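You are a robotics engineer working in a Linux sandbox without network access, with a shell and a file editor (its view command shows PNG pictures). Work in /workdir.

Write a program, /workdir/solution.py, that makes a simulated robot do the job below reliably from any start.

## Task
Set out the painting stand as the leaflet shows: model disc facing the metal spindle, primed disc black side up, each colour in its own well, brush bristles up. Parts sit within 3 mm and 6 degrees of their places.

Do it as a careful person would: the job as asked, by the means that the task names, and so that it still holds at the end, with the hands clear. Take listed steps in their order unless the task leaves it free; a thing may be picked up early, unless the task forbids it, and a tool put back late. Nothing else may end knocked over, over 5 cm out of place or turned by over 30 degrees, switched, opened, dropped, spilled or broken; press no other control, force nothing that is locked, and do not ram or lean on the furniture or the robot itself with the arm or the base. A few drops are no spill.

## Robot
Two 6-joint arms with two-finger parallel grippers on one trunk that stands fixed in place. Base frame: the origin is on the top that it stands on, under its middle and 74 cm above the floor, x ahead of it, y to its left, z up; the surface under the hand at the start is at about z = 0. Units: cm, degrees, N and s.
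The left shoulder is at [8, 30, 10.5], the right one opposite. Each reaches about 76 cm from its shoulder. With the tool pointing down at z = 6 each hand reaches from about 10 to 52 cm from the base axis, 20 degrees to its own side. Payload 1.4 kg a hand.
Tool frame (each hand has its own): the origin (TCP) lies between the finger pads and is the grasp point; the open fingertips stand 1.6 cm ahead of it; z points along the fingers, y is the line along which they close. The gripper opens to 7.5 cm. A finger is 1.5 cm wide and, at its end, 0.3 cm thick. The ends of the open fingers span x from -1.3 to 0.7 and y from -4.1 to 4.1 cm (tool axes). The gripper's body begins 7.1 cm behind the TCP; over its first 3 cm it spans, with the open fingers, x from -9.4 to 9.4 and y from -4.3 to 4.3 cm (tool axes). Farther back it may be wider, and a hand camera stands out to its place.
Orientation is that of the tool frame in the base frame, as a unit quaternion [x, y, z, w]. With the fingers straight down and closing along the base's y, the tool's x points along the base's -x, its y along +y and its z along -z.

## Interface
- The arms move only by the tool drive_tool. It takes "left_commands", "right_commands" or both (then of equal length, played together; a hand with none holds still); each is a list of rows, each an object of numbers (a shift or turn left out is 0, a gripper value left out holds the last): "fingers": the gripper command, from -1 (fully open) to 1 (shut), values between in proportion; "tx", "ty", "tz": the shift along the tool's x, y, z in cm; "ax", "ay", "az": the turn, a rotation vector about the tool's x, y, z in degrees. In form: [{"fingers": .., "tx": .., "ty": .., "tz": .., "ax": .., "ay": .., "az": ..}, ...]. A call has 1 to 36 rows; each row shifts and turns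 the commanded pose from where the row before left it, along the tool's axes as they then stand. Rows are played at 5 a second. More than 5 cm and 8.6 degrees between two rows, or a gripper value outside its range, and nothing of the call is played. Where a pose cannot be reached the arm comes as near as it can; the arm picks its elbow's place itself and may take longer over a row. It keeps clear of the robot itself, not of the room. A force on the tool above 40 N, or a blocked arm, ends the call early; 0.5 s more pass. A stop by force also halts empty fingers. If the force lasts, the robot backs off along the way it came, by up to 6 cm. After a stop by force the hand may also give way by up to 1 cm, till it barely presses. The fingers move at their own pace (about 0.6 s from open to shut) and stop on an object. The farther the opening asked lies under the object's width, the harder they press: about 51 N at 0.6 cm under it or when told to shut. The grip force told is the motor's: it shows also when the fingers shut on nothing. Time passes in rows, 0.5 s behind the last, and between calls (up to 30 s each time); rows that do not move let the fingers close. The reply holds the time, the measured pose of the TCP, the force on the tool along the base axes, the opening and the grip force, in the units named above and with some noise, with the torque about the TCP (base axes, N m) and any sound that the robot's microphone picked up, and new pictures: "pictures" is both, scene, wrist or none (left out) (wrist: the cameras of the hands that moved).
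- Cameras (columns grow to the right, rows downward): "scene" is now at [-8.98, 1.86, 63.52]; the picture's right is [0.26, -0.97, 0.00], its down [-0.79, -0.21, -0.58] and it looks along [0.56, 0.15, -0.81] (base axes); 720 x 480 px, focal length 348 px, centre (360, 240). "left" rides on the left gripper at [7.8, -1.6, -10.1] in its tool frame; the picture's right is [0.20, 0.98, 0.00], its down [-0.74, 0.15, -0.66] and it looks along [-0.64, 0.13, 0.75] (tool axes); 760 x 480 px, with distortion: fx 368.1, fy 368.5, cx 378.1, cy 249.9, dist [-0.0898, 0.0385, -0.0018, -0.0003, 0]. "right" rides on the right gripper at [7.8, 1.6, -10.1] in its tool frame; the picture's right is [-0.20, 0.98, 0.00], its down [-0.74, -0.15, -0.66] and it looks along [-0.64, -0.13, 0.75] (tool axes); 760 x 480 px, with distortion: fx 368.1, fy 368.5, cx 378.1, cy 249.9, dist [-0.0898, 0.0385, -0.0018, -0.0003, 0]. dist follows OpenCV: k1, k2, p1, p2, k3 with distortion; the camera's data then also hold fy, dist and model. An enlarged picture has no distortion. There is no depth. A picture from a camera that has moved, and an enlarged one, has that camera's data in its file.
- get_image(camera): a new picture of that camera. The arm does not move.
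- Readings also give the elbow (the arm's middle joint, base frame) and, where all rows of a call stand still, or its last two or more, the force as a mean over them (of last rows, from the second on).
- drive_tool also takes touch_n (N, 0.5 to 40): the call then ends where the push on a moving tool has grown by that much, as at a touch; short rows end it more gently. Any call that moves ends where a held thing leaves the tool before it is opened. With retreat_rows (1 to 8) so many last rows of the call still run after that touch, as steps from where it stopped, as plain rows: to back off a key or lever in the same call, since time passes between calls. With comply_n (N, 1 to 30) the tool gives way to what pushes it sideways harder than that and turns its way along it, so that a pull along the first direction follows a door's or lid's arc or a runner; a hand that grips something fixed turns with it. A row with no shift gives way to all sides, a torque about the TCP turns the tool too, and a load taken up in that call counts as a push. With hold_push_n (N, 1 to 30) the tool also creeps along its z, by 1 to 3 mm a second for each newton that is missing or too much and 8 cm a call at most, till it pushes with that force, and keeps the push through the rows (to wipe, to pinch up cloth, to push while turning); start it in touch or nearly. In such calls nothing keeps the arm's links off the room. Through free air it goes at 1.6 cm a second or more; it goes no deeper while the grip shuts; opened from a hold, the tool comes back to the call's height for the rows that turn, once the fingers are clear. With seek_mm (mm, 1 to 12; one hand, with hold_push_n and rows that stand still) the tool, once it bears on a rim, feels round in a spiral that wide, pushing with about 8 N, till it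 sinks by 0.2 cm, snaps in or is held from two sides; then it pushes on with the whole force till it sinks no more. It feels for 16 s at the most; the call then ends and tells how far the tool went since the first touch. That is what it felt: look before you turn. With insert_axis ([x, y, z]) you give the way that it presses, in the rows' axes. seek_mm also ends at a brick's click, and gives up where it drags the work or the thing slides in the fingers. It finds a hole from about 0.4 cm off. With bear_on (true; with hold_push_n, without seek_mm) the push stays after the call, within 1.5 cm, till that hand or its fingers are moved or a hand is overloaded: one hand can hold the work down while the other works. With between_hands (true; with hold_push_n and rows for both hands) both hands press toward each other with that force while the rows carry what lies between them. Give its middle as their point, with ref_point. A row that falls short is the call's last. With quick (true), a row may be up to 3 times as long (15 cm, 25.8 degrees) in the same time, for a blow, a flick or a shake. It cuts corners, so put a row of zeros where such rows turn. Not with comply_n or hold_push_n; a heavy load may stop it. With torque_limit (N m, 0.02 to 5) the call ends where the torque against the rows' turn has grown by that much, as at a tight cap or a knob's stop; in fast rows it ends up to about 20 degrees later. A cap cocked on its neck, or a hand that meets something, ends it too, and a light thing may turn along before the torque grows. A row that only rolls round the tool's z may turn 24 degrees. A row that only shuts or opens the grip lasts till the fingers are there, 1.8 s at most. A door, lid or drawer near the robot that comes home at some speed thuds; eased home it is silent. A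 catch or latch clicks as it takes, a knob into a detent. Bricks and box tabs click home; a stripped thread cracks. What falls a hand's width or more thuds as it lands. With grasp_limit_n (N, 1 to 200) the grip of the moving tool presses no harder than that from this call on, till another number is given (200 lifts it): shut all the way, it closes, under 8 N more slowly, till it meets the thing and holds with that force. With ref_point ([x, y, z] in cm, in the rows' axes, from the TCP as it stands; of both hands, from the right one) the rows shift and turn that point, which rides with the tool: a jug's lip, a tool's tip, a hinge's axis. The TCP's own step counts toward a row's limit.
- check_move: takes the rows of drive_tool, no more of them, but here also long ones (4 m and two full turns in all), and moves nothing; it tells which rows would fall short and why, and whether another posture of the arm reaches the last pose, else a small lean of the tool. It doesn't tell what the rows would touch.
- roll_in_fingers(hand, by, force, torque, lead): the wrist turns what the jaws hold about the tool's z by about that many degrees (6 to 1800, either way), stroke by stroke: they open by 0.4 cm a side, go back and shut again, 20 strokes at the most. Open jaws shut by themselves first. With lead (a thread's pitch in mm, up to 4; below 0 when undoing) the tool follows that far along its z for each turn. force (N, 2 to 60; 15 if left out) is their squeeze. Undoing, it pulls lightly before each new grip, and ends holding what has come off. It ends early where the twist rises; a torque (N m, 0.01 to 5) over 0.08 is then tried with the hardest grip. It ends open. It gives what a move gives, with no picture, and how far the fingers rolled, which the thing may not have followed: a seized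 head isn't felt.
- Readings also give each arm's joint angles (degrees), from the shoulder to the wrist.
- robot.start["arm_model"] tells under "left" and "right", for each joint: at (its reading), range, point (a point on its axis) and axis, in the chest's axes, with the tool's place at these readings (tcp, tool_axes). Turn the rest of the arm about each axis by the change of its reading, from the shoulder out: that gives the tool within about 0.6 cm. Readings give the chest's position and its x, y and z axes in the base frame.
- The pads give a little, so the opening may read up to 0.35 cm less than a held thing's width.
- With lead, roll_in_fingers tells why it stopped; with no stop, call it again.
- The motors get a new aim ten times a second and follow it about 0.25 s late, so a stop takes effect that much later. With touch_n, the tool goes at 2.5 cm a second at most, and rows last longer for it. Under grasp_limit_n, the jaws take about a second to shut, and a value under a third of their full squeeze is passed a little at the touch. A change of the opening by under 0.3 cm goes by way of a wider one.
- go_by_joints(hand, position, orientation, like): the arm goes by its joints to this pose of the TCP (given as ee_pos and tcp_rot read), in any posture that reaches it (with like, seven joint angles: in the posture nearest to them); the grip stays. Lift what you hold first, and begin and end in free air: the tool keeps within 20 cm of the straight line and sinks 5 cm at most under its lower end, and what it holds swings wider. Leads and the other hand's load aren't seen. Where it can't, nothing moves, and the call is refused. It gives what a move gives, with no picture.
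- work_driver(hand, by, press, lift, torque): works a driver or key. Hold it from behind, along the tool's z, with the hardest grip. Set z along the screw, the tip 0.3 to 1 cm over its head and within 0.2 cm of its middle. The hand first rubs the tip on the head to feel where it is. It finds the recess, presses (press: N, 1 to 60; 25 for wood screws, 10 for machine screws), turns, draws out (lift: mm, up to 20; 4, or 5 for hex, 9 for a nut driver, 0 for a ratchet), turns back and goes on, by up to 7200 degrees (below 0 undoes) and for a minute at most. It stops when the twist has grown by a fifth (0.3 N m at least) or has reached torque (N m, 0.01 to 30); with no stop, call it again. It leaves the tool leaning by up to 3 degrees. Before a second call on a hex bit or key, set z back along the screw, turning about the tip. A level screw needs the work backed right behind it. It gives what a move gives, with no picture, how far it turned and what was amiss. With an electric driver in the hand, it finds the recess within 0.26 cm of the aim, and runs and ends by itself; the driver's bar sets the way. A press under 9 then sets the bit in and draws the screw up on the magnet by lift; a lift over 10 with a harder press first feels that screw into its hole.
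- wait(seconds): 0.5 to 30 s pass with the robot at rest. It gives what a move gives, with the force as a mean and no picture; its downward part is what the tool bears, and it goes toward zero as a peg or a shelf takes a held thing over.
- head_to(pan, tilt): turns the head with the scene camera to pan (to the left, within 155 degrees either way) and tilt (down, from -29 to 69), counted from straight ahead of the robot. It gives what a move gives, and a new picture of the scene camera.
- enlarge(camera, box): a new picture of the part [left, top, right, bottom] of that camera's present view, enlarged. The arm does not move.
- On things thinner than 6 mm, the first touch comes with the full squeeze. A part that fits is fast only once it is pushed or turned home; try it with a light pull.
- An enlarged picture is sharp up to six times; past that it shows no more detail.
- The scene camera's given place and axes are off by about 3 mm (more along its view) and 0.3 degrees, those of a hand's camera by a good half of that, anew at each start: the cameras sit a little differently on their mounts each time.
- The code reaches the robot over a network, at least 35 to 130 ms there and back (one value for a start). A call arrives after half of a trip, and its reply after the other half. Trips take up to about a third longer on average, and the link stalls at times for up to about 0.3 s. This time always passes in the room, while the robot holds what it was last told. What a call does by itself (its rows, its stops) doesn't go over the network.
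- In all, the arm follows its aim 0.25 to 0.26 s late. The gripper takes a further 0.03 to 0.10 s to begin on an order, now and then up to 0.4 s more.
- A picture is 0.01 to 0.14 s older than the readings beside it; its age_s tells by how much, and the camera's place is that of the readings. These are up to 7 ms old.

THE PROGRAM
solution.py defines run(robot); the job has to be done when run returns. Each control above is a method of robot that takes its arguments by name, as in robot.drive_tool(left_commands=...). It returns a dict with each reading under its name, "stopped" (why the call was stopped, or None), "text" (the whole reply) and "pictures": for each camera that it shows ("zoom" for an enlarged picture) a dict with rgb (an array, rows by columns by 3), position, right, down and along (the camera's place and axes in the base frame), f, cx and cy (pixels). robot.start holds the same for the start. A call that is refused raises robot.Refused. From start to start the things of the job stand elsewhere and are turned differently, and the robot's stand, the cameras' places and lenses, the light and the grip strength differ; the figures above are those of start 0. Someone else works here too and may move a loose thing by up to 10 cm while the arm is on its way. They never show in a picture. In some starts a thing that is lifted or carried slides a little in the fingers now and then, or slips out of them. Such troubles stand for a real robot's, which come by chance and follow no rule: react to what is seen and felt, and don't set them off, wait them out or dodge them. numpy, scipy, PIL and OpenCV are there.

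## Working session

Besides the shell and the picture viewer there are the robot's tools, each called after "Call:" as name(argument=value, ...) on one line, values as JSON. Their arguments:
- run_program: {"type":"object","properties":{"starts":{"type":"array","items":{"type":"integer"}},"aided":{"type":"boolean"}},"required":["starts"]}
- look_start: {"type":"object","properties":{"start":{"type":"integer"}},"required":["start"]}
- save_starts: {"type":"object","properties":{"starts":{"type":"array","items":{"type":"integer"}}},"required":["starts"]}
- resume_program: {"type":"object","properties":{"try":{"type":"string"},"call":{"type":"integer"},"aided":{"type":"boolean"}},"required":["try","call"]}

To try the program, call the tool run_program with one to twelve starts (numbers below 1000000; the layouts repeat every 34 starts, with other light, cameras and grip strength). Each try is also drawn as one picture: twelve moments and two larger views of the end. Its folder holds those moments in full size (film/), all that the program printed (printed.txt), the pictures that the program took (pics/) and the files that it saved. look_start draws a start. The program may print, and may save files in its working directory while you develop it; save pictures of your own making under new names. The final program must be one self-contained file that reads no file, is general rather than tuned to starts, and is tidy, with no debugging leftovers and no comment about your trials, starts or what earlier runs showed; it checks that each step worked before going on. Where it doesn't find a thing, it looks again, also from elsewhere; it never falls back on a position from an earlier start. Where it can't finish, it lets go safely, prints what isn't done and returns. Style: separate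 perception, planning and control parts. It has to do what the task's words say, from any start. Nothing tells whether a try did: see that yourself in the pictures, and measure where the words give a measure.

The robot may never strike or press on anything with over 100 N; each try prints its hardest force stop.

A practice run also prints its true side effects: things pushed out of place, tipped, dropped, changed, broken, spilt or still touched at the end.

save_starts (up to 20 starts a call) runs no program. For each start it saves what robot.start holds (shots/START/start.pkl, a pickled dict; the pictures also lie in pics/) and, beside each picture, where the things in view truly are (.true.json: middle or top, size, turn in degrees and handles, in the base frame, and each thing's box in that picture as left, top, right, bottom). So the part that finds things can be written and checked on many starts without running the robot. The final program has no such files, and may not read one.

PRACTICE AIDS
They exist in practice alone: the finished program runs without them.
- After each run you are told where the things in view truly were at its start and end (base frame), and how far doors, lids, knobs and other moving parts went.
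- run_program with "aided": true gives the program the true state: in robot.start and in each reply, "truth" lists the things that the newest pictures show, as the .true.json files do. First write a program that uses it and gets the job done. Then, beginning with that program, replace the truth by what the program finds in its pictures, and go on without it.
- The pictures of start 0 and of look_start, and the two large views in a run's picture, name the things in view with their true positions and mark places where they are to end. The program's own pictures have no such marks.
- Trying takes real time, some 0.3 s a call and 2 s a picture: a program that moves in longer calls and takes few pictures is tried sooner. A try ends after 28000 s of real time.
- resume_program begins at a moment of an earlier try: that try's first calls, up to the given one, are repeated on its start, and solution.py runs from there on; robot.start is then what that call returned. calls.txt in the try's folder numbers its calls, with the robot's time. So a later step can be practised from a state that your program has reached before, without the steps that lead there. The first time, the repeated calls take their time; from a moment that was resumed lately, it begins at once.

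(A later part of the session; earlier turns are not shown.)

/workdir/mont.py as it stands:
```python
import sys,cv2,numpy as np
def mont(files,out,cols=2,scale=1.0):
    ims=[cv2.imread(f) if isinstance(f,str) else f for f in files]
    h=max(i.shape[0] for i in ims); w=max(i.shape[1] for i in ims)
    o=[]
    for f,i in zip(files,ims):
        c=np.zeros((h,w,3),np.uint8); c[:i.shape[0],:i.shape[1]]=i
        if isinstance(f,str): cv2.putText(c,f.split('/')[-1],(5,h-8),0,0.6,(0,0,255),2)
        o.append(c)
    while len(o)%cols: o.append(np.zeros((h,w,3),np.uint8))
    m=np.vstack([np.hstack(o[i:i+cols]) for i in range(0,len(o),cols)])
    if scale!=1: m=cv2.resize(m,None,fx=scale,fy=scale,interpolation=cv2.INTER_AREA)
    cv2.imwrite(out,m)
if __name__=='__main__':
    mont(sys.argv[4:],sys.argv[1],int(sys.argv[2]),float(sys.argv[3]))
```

Call:
run_program(starts=[409,411,413,420,425,428,434,436,438,439])

```text
start 409: the program ran to its end; ended at 595 s after 363 calls; force stops 0; side effects: none; picture: runs/032_start409/film.png
truly, at the start (base frame, cm): painting stand middle [31.8, 16.9, 4.9], turned -90.0 degrees; model flower disc middle [35.7, 43.9, 7.0], turned -88.0 degrees; primed black disc middle [28.7, 43.6, 7.0], turned -88.0 degrees; white paint jar middle [40.0, -32.8, 2.0], turned 1.0 degrees; blue paint jar middle [26.9, -34.4, 2.3], turned -86.0 degrees; green paint jar middle [54.6, -11.9, 2.3], turned 33.0 degrees; violet paint jar middle [35.5, -8.2, 3.2], turned -130.0 degrees; red paint jar middle [25.1, -16.8, 3.2], turned 170.0 degrees; yellow paint jar middle [41.9, -20.6, 3.2], turned 69.0 degrees; blue flat brush middle [40.0, -13.5, 9.9], turned -87.0 degrees; paint jar board middle [32.3, -17.4, 1.8],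 turned -87.0 degrees; twin disc holder middle [32.0, 43.7, 1.6], turned -88.0 degrees; painting stand leaflet middle [61.1, 26.0, 13.3], turned -87.0 degrees; brush box middle [27.0, -62.3, 1.0], turned 1.0 degrees; red tub middle [24.6, -69.7, 1.8], turned -87.0 degrees
truly, at the end (base frame, cm): painting stand middle [31.8, 16.9, 4.9], turned -90.0 degrees; model flower disc middle [39.1, 25.2, 6.9], turned -90.0 degrees; primed black disc middle [29.0, 24.8, 8.6], turned -45.0 degrees; white paint jar middle [38.2, 11.2, 3.7], turned -163.0 degrees; blue paint jar middle [38.1, 4.6, 3.7], turned 8.0 degrees; green paint jar middle [31.7, 11.1, 3.7], turned 23.0 degrees; violet paint jar middle [31.7, 4.5, 3.7], turned 125.0 degrees; red paint jar middle [25.4, 11.2, 3.7], turned 144.0 degrees; yellow paint jar middle [25.3, 4.6, 3.7], turned 68.0 degrees; blue flat brush middle [36.3, 16.5, 9.4], turned -91.0 degrees; painting stand leaflet middle [61.1, 26.0, 13.3], turned -87.0 degrees; paint jar board middle [32.3, -17.4, 1.8], turned -87.0 degrees; twin disc holder middle [32.0, 43.7, 1.6], turned -88.0 degrees
The stand is set out.

start 411: the program ran to its end; ended at 569 s after 335 calls; force stops 0; side effects: none; picture: runs/032_start411/film.png
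truly, at the start (base frame, cm): painting stand middle [27.5, -1.7, 4.9], turned -179.0 degrees; model flower disc middle [34.8, 21.1, 7.0], turned -98.0 degrees; primed black disc middle [27.9, 22.1, 7.0], turned -98.0 degrees; white paint jar middle [44.9, -38.4, 2.7], turned 5.0 degrees; blue paint jar middle [58.7, -31.8, 2.3], turned 38.0 degrees; green paint jar middle [42.2, -45.0, 3.2], turned 53.0 degrees; violet paint jar middle [15.3, -45.8, 2.3], turned 171.0 degrees; red paint jar middle [35.4, -21.8, 2.0], turned 176.0 degrees; yellow paint jar middle [35.9, -45.9, 3.2], turned -99.0 degrees; blue flat brush middle [39.8, -32.5, 9.8], turned -91.0 degrees; twin disc holder middle [31.1, 21.6, 1.6], turned -98.0 degrees; paint jar board middle [32.6, -36.5, 1.8], turned -90.0 degrees; brush box middle [27.0, -82.3, 1.0], turned 1.0 degrees; painting stand leaflet middle [61.6, 0.1, 13.3], turned -86.0 degrees; red tub middle [24.6, -89.7, 1.8], turned -87.0 degrees
truly, at the end (base frame, cm): painting stand middle [27.5, -1.7, 4.9], turned -179.0 degrees; model flower disc middle [35.9, -8.9, 6.9], turned -179.0 degrees; primed black disc middle [35.3, 1.3, 8.6], turned 1.0 degrees; white paint jar middle [21.7, -8.1, 3.7], turned 48.0 degrees; blue paint jar middle [15.1, -8.1, 3.7], turned 94.0 degrees; green paint jar middle [21.7, -1.6, 3.7], turned 118.0 degrees; violet paint jar middle [15.0, -1.8, 3.7], turned -3.0 degrees; red paint jar middle [21.6, 4.6, 3.7], turned 65.0 degrees; yellow paint jar middle [15.0, 4.5, 3.7], turned 46.0 degrees; blue flat brush middle [27.1, -6.1, 9.4], turned 180.0 degrees; paint jar board middle [32.6, -36.5, 1.8], turned -90.0 degrees; twin disc holder middle [31.3, 21.6, 1.6], turned -98.0 degrees
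The stand is set out.

start 413: the program ran to its end; ended at 590 s after 378 calls; force stops 0; side effects: none; picture: runs/032_start413/film.png
truly, at the start (base frame, cm): painting stand middle [32.8, 16.2, 4.9], turned -94.0 degrees; model flower disc middle [34.5, 43.3, 7.0], turned -96.0 degrees; white paint jar middle [54.2, -17.5, 2.3], turned 127.0 degrees; blue paint jar middle [29.7, -15.8, 3.2], turned -104.0 degrees; green paint jar middle [15.2, -10.0, 2.3], turned 151.0 degrees; violet paint jar middle [36.3, -28.9, 2.0], turned 172.0 degrees; red paint jar middle [37.2, -5.6, 3.2], turned -15.0 degrees; yellow paint jar middle [28.6, -30.7, 2.3], turned 167.0 degrees; blue flat brush middle [40.1, -10.4, 9.9], turned -91.0 degrees; twin disc holder middle [30.7, 43.7, 1.6], turned -96.0 degrees; paint jar board middle [32.2, -13.8, 1.8], turned -91.0 degrees; painting stand leaflet middle [61.3, 9.9, 13.3], turned -89.0 degrees; brush box middle [27.0, -62.3, 1.0], turned 1.0 degrees; red tub middle [24.6, -69.7, 1.8], turned -87.0 degrees
truly, at the end (base frame, cm): painting stand middle [32.8, 16.2, 4.9], turned -94.0 degrees; model flower disc middle [40.7, 24.0, 6.9], turned -94.0 degrees; primed black disc middle [30.5, 24.2, 8.6], turned -49.0 degrees; white paint jar middle [38.9, 10.0, 3.7], turned 139.0 degrees; blue paint jar middle [38.5, 3.4, 3.7], turned -87.0 degrees; green paint jar middle [32.5, 10.5, 3.7], turned -162.0 degrees; violet paint jar middle [32.1, 3.9, 3.7], turned -59.0 degrees; red paint jar middle [26.1, 10.7, 3.7], turned 26.0 degrees; yellow paint jar middle [25.6, 4.2, 3.7], turned -82.0 degrees; blue flat brush middle [37.3, 15.5, 9.4], turned -93.0 degrees; twin disc holder middle [30.7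, 43.7, 1.6], turned -96.0 degrees
Setback: the green is not where it was
The stand is set out.

start 420: the program ran to its end; ended at 589 s after 359 calls; force stops 0; side effects: none; picture: runs/032_start420/film.png
truly, at the start (base frame, cm): painting stand middle [26.0, 9.8, 4.9], turned -83.0 degrees; model flower disc middle [30.2, 37.4, 7.0], turned -98.0 degrees; primed black disc middle [23.3, 38.4, 7.0], turned -98.0 degrees; white paint jar middle [34.9, -26.2, 3.2], turned 125.0 degrees; blue paint jar middle [42.5, -38.7, 2.3], turned -177.0 degrees; green paint jar middle [53.3, -15.4, 2.3], turned -24.0 degrees; violet paint jar middle [34.8, -13.1, 3.2], turned 0.0 degrees; yellow paint jar middle [6.4, -12.8, 2.3], turned -15.0 degrees; blue flat brush middle [35.4, -17.9, 9.9], turned -90.0 degrees; painting stand leaflet middle [51.2, 16.2, 13.3], turned -92.0 degrees; twin disc holder middle [26.5, 38.0, 1.6], turned -98.0 degrees; paint jar board middle [27.6, -21.5, 1.8], turned -90.0 degrees; brush box middle [22.0, -67.3, 1.0], turned 1.0 degrees
truly, at the end (base frame, cm): painting stand middle [26.0, 9.8, 4.9], turned -83.0 degrees; model flower disc middle [32.2, 18.9, 6.9], turned -83.0 degrees; primed black disc middle [22.3, 17.2, 8.6], turned -27.0 degrees; white paint jar middle [33.1, 4.8, 3.7], turned 104.0 degrees; blue paint jar middle [33.9, -1.7, 3.7], turned -125.0 degrees; green paint jar middle [26.7, 4.0, 3.7], turned 28.0 degrees; violet paint jar middle [27.5, -2.5, 3.7], turned -87.0 degrees; red paint jar middle [20.3, 3.3, 3.7], turned -176.0 degrees; yellow paint jar middle [21.2, -3.3, 3.7], turned -23.0 degrees; blue flat brush middle [30.5, 9.9, 9.4], turned -83.0 degrees; painting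 stand leaflet middle [51.2, 16.2, 13.3], turned -92.0 degrees; paint jar board middle [27.6, -21.5, 1.8], turned -90.0 degrees; twin disc holder middle [26.5, 38.0, 1.6], turned -98.0 degrees
Setback: the blue is not where it was
The stand is set out.

start 425: the program ran to its end; ended at 602 s after 394 calls; force stops 0; side effects: none; picture: runs/032_start425/film.png
truly, at the start (base frame, cm): painting stand middle [32.1, 15.7, 4.9], turned -90.0 degrees; model flower disc middle [34.7, 43.3, 7.0], turned -72.0 degrees; primed black disc middle [28.1, 41.2, 7.0], turned -72.0 degrees; white paint jar middle [32.4, -32.9, 2.3], turned -135.0 degrees; blue paint jar middle [24.0, -10.0, 3.2], turned 22.0 degrees; green paint jar middle [28.2, -16.7, 3.2], turned -84.0 degrees; violet paint jar middle [50.0, -9.8, 2.3], turned -166.0 degrees; red paint jar middle [18.0, 4.1, 2.3], turned -117.0 degrees; yellow paint jar middle [15.9, -12.6, 2.3], turned 124.0 degrees; blue flat brush middle [40.4, -12.9, 9.9], turned -90.0 degrees; twin disc holder middle [31.1, 42.2, 1.6], turned -72.0 degrees; paint jar board middle [32.6, -16.5, 1.8], turned -90.0 degrees; painting stand leaflet middle [57.6, 19.2, 13.3], turned -82.0 degrees; brush box middle [27.0, -62.3, 1.0], turned 1.0 degrees
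truly, at the end (base frame, cm): painting stand middle [32.1, 15.7, 4.9], turned -90.0 degrees; model flower disc middle [39.4, 24.1, 6.9], turned -90.0 degrees; primed black disc middle [29.3, 23.5, 8.6], turned -45.0 degrees; white paint jar middle [38.5, 10.0, 3.7], turned -107.0 degrees; blue paint jar middle [38.5, 3.4, 3.7], turned 57.0 degrees; green paint jar middle [32.1, 10.0, 3.7], turned -58.0 degrees; violet paint jar middle [32.1, 3.4, 3.7], turned -111.0 degrees; red paint jar middle [25.7, 9.9, 3.7], turned 133.0 degrees; yellow paint jar middle [25.7, 3.3, 3.7], turned 175.0 degrees; blue flat brush middle [36.6, 15.3, 9.4], turned -89.0 degrees; painting stand leaflet middle [57.6, 19.2, 13.3], turned -82.0 degrees; twin disc holder middle [31.1, 42.2, 1.6], turned -72.0 degrees; paint jar board middle [32.6, -16.5, 1.8], turned -90.0 degrees
The stand is set out.

start 428: the program ran to its end; ended at 557 s after 349 calls; force stops 0; side effects: none; picture: runs/032_start428/film.png
truly, at the start (base frame, cm): painting stand middle [22.3, -16.0, 4.9], turned -90.0 degrees; model flower disc middle [24.3, 9.4, 7.0], turned -94.0 degrees; primed black disc middle [17.3, 9.9, 7.0], turned -94.0 degrees; white paint jar middle [15.9, -64.6, 2.3], turned -38.0 degrees; blue paint jar middle [47.9, -40.6, 2.3], turned -30.0 degrees; green paint jar middle [-0.8, -42.8, 2.3], turned -83.0 degrees; violet paint jar middle [18.3, -46.5, 3.2], turned -34.0 degrees; red paint jar middle [0.2, -52.1, 2.3], turned 144.0 degrees; yellow paint jar middle [1.4, -9.7, 2.3], turned 85.0 degrees; blue flat brush middle [30.4, -42.9, 9.9], turned -90.0 degrees; paint jar board middle [22.6, -46.5, 1.8], turned -90.0 degrees; twin disc holder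 middle [20.6, 9.6, 1.6], turned -94.0 degrees; painting stand leaflet middle [47.5, -8.8, 13.3], turned -96.0 degrees; brush box middle [17.0, -92.3, 1.0], turned 1.0 degrees
truly, at the end (base frame, cm): painting stand middle [22.3, -16.0, 4.9], turned -90.0 degrees; model flower disc middle [29.7, -7.7, 6.9], turned -90.0 degrees; primed black disc middle [19.5, -8.2, 8.6], turned -15.0 degrees; white paint jar middle [28.8, -21.8, 3.7], turned -38.0 degrees; blue paint jar middle [28.6, -28.3, 3.7], turned -180.0 degrees; green paint jar middle [22.3, -21.7, 3.7], turned 2.0 degrees; violet paint jar middle [22.3, -28.3, 3.7], turned 10.0 degrees; red paint jar middle [15.9, -21.7, 3.7], turned -147.0 degrees; yellow paint jar middle [15.9, -28.3, 3.7], turned -146.0 degrees; blue flat brush middle [26.8, -16.3, 9.4], turned 91.0 degrees; painting stand leaflet middle [47.5, -8.8, 13.3], turned -96.0 degrees
The stand is set out.

start 434: the program ran to its end; ended at 715 s after 481 calls; force stops 0; side effects: none; picture: runs/032_start434/film.png
truly, at the start (base frame, cm): painting stand middle [32.1, 23.0, 4.9], turned -90.0 degrees; model flower disc middle [35.4, 52.6, 7.0], turned -94.0 degrees; primed black disc middle [28.4, 53.0, 7.0], turned -94.0 degrees; white paint jar middle [61.9, -6.0, 2.3], turned -33.0 degrees; blue paint jar middle [33.8, -0.7, 3.2], turned -170.0 degrees; green paint jar middle [26.6, 1.8, 3.2], turned 33.0 degrees; violet paint jar middle [12.3, -10.7, 2.3], turned -150.0 degrees; red paint jar middle [16.4, 29.1, 2.3], turned -125.0 degrees; yellow paint jar middle [22.4, -13.1, 3.2], turned 176.0 degrees; blue flat brush middle [40.4, -2.9, 9.9], turned -90.0 degrees; painting stand leaflet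 middle [57.7, 31.8, 13.3], turned -87.0 degrees; twin disc holder middle [31.7, 52.8, 1.6], turned -94.0 degrees; paint jar board middle [32.6, -6.5, 1.8], turned -90.0 degrees; brush box middle [27.0, -52.3, 1.0], turned 1.0 degrees
truly, at the end (base frame, cm): painting stand middle [32.1, 23.0, 4.9], turned -90.0 degrees; model flower disc middle [39.4, 31.3, 6.9], turned -90.0 degrees; primed black disc middle [29.3, 30.8, 8.6], turned -45.0 degrees; white paint jar middle [38.4, 17.1, 3.7], turned 7.0 degrees; blue paint jar middle [38.4, 10.5, 3.7], turned -105.0 degrees; green paint jar middle [32.1, 17.3, 3.7], turned 83.0 degrees; violet paint jar middle [32.0, 10.6, 3.7], turned -75.0 degrees; red paint jar middle [25.6, 17.3, 3.7], turned 145.0 degrees; yellow paint jar middle [25.6, 10.6, 3.7], turned -139.0 degrees; blue flat brush middle [36.5, 22.6, 9.4], turned -90.0 degrees; painting stand leaflet middle [57.7, 31.8, 13.3], turned -87.0 degrees
Setback: the primed disc does not go into its place
The stand is set out.

start 436: the program ran to its end; ended at 595 s after 368 calls; force stops 0; side effects: none; picture: runs/032_start436/film.png
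truly, at the start (base frame, cm): painting stand middle [32.7, 25.8, 4.9], turned -91.0 degrees; model flower disc middle [35.5, 51.5, 7.0], turned -90.0 degrees; primed black disc middle [28.6, 51.5, 7.0], turned -90.0 degrees; white paint jar middle [37.0, -8.0, 3.2], turned -50.0 degrees; blue paint jar middle [11.3, 6.9, 2.3], turned 102.0 degrees; green paint jar middle [31.7, -21.5, 2.3], turned 112.0 degrees; violet paint jar middle [17.7, -20.1, 2.3], turned 108.0 degrees; red paint jar middle [16.1, 28.5, 2.3], turned 8.0 degrees; yellow paint jar middle [39.0, -15.5, 3.2], turned 67.0 degrees; blue flat brush middle [40.4, -2.9, 9.9], turned -90.0 degrees; painting stand leaflet middle [60.1, 20.0, 13.3], turned -94.0 degrees; twin disc holder middle [31.8, 51.5, 1.6], turned -90.0 degrees; paint jar board middle [32.6, -6.5, 1.8], turned -90.0 degrees; brush box middle [27.0, -52.3, 1.0], turned 1.0 degrees
truly, at the end (base frame, cm): painting stand middle [32.7, 25.8, 4.9], turned -91.0 degrees; model flower disc middle [40.2, 33.9, 6.9], turned -91.0 degrees; primed black disc middle [30.0, 33.6, 8.6], turned -76.0 degrees; white paint jar middle [39.1, 19.9, 3.7], turned -10.0 degrees; blue paint jar middle [38.9, 13.2, 3.7], turned -9.0 degrees; green paint jar middle [32.7, 20.0, 3.7], turned -179.0 degrees; violet paint jar middle [32.6, 13.4, 3.7], turned 152.0 degrees; red paint jar middle [26.2, 20.0, 3.7], turned -127.0 degrees; yellow paint jar middle [26.1, 13.5, 3.7], turned 101.0 degrees; blue flat brush middle [37.2, 25.3, 9.4], turned -89.0 degrees; painting stand leaflet middle [60.1, 20.0, 13.3], turned -94.0 degrees; twin disc holder middle [31.8, 51.5, 1.6], turned -90.0 degrees
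The stand is set out.

start 438: the program ran to its end; ended at 549 s after 351 calls; force stops 0; side effects: none; picture: runs/032_start438/film.png
truly, at the start (base frame, cm): painting stand middle [32.6, 17.4, 4.9], turned -91.0 degrees; model flower disc middle [34.9, 44.7, 7.0], turned -80.0 degrees; primed black disc middle [28.0, 43.5, 7.0], turned -80.0 degrees; white paint jar middle [41.0, -14.9, 3.2], turned -150.0 degrees; blue paint jar middle [39.7, -24.0, 2.7], turned -49.0 degrees; green paint jar middle [11.1, 0.6, 2.3], turned -98.0 degrees; violet paint jar middle [15.3, -22.1, 2.3], turned 138.0 degrees; red paint jar middle [15.8, 27.7, 2.3], turned 100.0 degrees; yellow paint jar middle [53.1, -10.1, 2.3], turned -118.0 degrees; blue flat brush middle [40.4, -7.9, 9.9], turned -90.0 degrees; painting stand leaflet middle [58.6, 24.1, 13.3], turned -100.0 degrees; twin disc holder middle [31.2, 44.0, 1.6], turned -80.0 degrees; paint jar board middle [32.6, -11.5, 1.8], turned -90.0 degrees; brush box middle [27.0, -57.3, 1.0], turned 1.0 degrees
truly, at the end (base frame, cm): painting stand middle [32.6, 17.4, 4.9], turned -91.0 degrees; model flower disc middle [40.3, 25.6, 6.9], turned -91.0 degrees; primed black disc middle [30.0, 25.3, 8.6], turned -46.0 degrees; white paint jar middle [39.0, 11.5, 3.7], turned -170.0 degrees; blue paint jar middle [38.8, 5.0, 3.7], turned 49.0 degrees; green paint jar middle [32.5, 11.6, 3.7], turned 106.0 degrees; violet paint jar middle [32.4, 5.1, 3.7], turned -108.0 degrees; red paint jar middle [26.1, 11.8, 3.7], turned 18.0 degrees; yellow paint jar middle [26.0, 5.2, 3.7], turned -119.0 degrees; blue flat brush middle [37.2, 16.9, 9.4], turned -92.0 degrees; painting stand leaflet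 middle [58.6, 24.1, 13.3], turned -100.0 degrees; twin disc holder middle [31.2, 44.0, 1.6], turned -80.0 degrees
The stand is set out.

start 439: the program ran to its end; ended at 532 s after 323 calls; force stops 0; side effects: none; picture: runs/032_start439/film.png
truly, at the start (base frame, cm): painting stand middle [32.3, 19.0, 4.9], turned -90.0 degrees; model flower disc middle [35.5, 48.5, 7.0], turned -72.0 degrees; primed black disc middle [28.9, 46.3, 7.0], turned -72.0 degrees; white paint jar middle [10.8, 8.0, 2.3], turned 74.0 degrees; blue paint jar middle [25.6, -26.4, 2.3], turned 46.0 degrees; green paint jar middle [12.7, -3.3, 2.3], turned 48.0 degrees; violet paint jar middle [35.8, -5.0, 3.2], turned -95.0 degrees; red paint jar middle [35.3, -10.5, 3.2], turned 173.0 degrees; yellow paint jar middle [17.6, 18.3, 2.3], turned -13.0 degrees; blue flat brush middle [40.0, -7.1, 9.9], turned -92.0 degrees; twin disc holder middle [32.0, 47.3, 1.6], turned -72.0 degrees; paint jar board middle [32.1, -10.4, 1.8], turned -92.0 degrees; painting stand leaflet middle [61.3, 17.5, 13.3], turned -87.0 degrees; brush box middle [27.0, -57.3, 1.0], turned 1.0 degrees; red tub middle [24.6, -64.7, 1.8], turned -87.0 degrees
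truly, at the end (base frame, cm): painting stand middle [32.3, 19.0, 4.9], turned -90.0 degrees; model flower disc middle [39.7, 27.3, 6.9], turned -90.0 degrees; primed black disc middle [29.5, 26.8, 8.6], turned -45.0 degrees; white paint jar middle [38.8, 13.2, 3.7], turned -16.0 degrees; blue paint jar middle [38.7, 6.6, 3.7], turned 126.0 degrees; green paint jar middle [32.3, 13.2, 3.7], turned -97.0 degrees; violet paint jar middle [32.3, 6.6, 3.7], turned -39.0 degrees; red paint jar middle [25.9, 13.2, 3.7], turned -155.0 degrees; yellow paint jar middle [25.9, 6.6, 3.7], turned -8.0 degrees; blue flat brush middle [36.8, 18.6, 9.4], turned -91.0 degrees; painting stand leaflet middle [61.3, 17.5, 13.3], turned -87.0 degrees; twin disc holder middle [32.0, 47.3, 1.6], turned -72.0 degrees; paint jar board middle [32.1, -10.4, 1.8], turned -92.0 degrees
The stand is set out.
```

```bash
cd /workdir && export OMP_NUM_THREADS=1; cmp solution.py solution_032.py && echo same; python3 fin.py <<EOF
409 31.8 16.9 -90 39.1 25.2 6.9 29.0 24.8 8.6 38.2 11.2 3.7 38.1 4.6 3.7 31.7 11.1 3.7 31.7 4.5 3.7 25.4 11.2 3.7 25.3 4.6 3.7 36.3 16.5 9.4
411 27.5 -1.7 -179 35.9 -8.9 6.9 35.3 1.3 8.6 21.7 -8.1 3.7 15.1 -8.1 3.7 21.7 -1.6 3.7 15.0 -1.8 3.7 21.6 4.6 3.7 15.0 4.5 3.7 27.1 -6.1 9.4
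413 32.8 16.2 -94 40.7 24.0 6.9 30.5 24.2 8.6 38.9 10.0 3.7 38.5 3.4 3.7 32.5 10.5 3.7 32.1 3.9 3.7 26.1 10.7 3.7 25.6 4.2 3.7 37.3 15.5 9.4
420 26.0 9.8 -83 32.2 18.9 6.9 22.3 17.2 8.6 33.1 4.8 3.7 33.9 -1.7 3.7 26.7 4.0 3.7 27.5 -2.5 3.7 20.3 3.3 3.7 21.2 -3.3 3.7 30.5 9.9 9.4
425 32.1 15.7 -90 39.4 24.1 6.9 29.3 23.5 8.6 38.5 10.0 3.7 38.5 3.4 3.7 32.1 10.0 3.7 32.1 3.4 3.7 25.7 9.9 3.7 25.7 3.3 3.7 36.6 15.3 9.4
428 22.3 -16.0 -90 29.7 -7.7 6.9 19.5 -8.2 8.6 28.8 -21.8 3.7 28.6 -28.3 3.7 22.3 -21.7 3.7 22.3 -28.3 3.7 15.9 -21.7 3.7 15.9 -28.3 3.7 26.8 -16.3 9.4
434 32.1 23.0 -90 39.4 31.3 6.9 29.3 30.8 8.6 38.4 17.1 3.7 38.4 10.5 3.7 32.1 17.3 3.7 32.0 10.6 3.7 25.6 17.3 3.7 25.6 10.6 3.7 36.5 22.6 9.4
436 32.7 25.8 -91 40.2 33.9 6.9 30.0 33.6 8.6 39.1 19.9 3.7 38.9 13.2 3.7 32.7 20.0 3.7 32.6 13.4 3.7 26.2 20.0 3.7 26.1 13.5 3.7 37.2 25.3 9.4
438 32.6 17.4 -91 40.3 25.6 6.9 30.0 25.3 8.6 39.0 11.5 3.7 38.8 5.0 3.7 32.5 11.6 3.7 32.4 5.1 3.7 26.1 11.8 3.7 26.0 5.2 3.7 37.2 16.9 9.4
439 32.3 19.0 -90 39.7 27.3 6.9 29.5 26.8 8.6 38.8 13.2 3.7 38.7 6.6 3.7 32.3 13.2 3.7 32.3 6.6 3.7 25.9 13.2 3.7 25.9 6.6 3.7 36.8 18.6 9.4
EOF
cat fin.py
```

```text
same
409 mod 0.14 pri 0.11 whi 0.10 blu 0.14 gre 0.10 vio 0.10 red 0.10 yel 0.14 bru 0.05 | max 0.14
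411 mod 0.14 pri 0.10 whi 0.15 blu 0.25 gre 0.20 vio 0.16 red 0.03 yel 0.04 bru 0.14 | max 0.25
413 mod 0.09 pri 0.08 whi 0.13 blu 0.18 gre 0.14 vio 0.18 red 0.19 yel 0.10 bru 0.06 | max 0.19
420 mod 0.18 pri 0.06 whi 0.06 blu 0.05 gre 0.05 vio 0.03 red 0.07 yel 0.05 bru 0.07 | max 0.18
425 mod 0.10 pri 0.05 whi 0.10 blu 0.10 gre 0.10 vio 0.10 red 0.03 yel 0.03 bru 0.05 | max 0.10
428 mod 0.10 pri 0.05 whi 0.10 blu 0.14 gre 0.10 vio 0.10 red 0.10 yel 0.10 bru 0.11 | max 0.14
434 mod 0.14 pri 0.05 whi 0.14 blu 0.14 gre 0.10 vio 0.10 red 0.14 yel 0.10 bru 0.11 | max 0.14
436 mod 0.18 pri 0.08 whi 0.11 blu 0.10 gre 0.11 vio 0.12 red 0.12 yel 0.04 bru 0.05 | max 0.18
438 mod 0.17 pri 0.10 whi 0.11 blu 0.12 gre 0.03 vio 0.10 red 0.09 yel 0.09 bru 0.12 | max 0.17
439 mod 0.10 pri 0.05 whi 0.10 blu 0.03 gre 0.03 vio 0.03 red 0.03 yel 0.03 bru 0.05 | max 0.10
"""fin.py < lines 'start  standx standy yaw  then x y z of 9 parts'"""
import sys
from lib import *
for l in sys.stdin:
    s,*v=l.split(); v=np.array(v,float); T=inv(shift(*v[:2])@turn(Z,v[2]*DEG)); P=carry(T,v[3:].reshape(9,3))
    e=[norm(p-PARTS[n][1][:3,3]) for p,n in zip(P,PARTS)]; print(s,' '.join(f'{n[:3]} {x:.2f}' for n,x in zip(PARTS,e)),'| max %.2f'%max(e))
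```

```bash
cd /workdir && export OMP_NUM_THREADS=1; python3 ends.py 032 409:31.8,16.9 411:27.5,-1.7 413:32.8,16.2 420:26,9.8 425:32.1,15.7 428:22.3,-16 434:32.1,23 436:32.7,25.8 438:32.6,17.4 439:32.3,19; ls -la v/m.png; cat ends.py; wc solution.py
```

```text
-rw-r--r-- 1 agent agent 1233109 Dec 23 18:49 v/m.png
"""ends.py RUN start:x,y ... -> crops of the last scene picture round the stand"""
import sys,glob,json,cv2,numpy as np
from mont import mont
ims=[]
for a in sys.argv[2:]:
    s,p=a.split(':'); p=np.r_[np.array(p.split(','),float),6]
    f=sorted(glob.glob(f'runs/{sys.argv[1]}_start{s}/pics/*_scene.png'))[-1]; c=json.load(open(f[:-3]+'json')); d=p-c['position']
    u,v=[c[k]+c['f']*(d@c[w])/(d@c['along']) for k,w in(('cx','right'),('cy','down'))]
    im=cv2.resize(cv2.getRectSubPix(cv2.imread(f),(200,170),(u,v)),None,fx=1.6,fy=1.6,interpolation=cv2.INTER_CUBIC); ims.append(cv2.putText(im,s,(4,20),0,.7,(0,0,255),2))
mont(ims,'v/m.png',5)
  2055  12429 105604 solution.py
```

View /workdir/v/m.png

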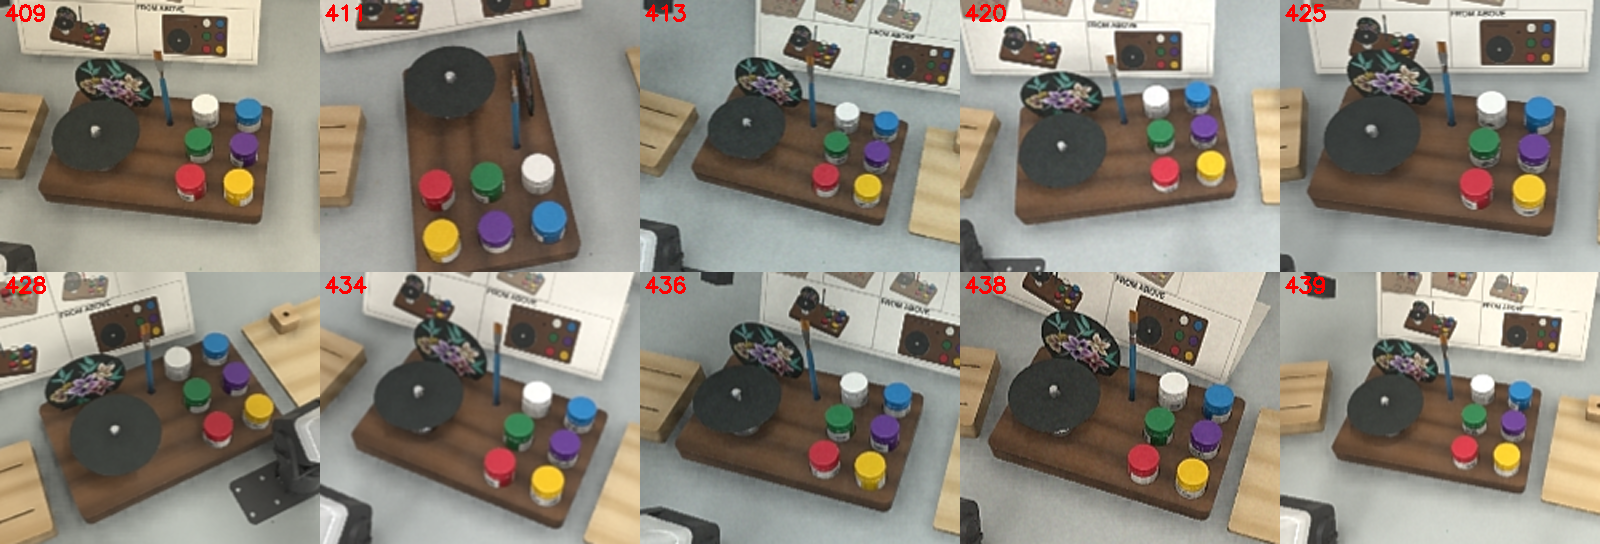

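```bash
cd /workdir && python3 -m py_compile solution.py && grep -nE "open\(|imread|imwrite|np\.load|pickle|truth|\.save|import os|debug|DEBUG" solution.py; grep -nE "^(import|from) " solution.py; for s in 409 411 413 420 425 428 434 436 438 439; do echo "== $s"; cat runs/032_start$s/printed.txt | tail -n 6; done; ls runs/032_start434
```

```text
8:from collections import namedtuple
9:from contextlib import suppress
10:from copy import copy
11:from functools import cached_property
12:from itertools import permutations, product
14:import cv2
15:import numpy as np
16:from scipy.linalg import block_diag
17:from scipy.sparse.csgraph import dijkstra
18:from scipy.spatial.transform import Rotation
== 409
The stand is set out.
== 411
The stand is set out.
== 413
Setback: the green is not where it was
The stand is set out.
== 420
Setback: the blue is not where it was
The stand is set out.
== 425
The stand is set out.
== 428
The stand is set out.
== 434
Setback: the primed disc does not go into its place
The stand is set out.
== 436
The stand is set out.
== 438
The stand is set out.
== 439
The stand is set out.
calls.txt
film
film.png
pics
printed.txt
solution.py
```

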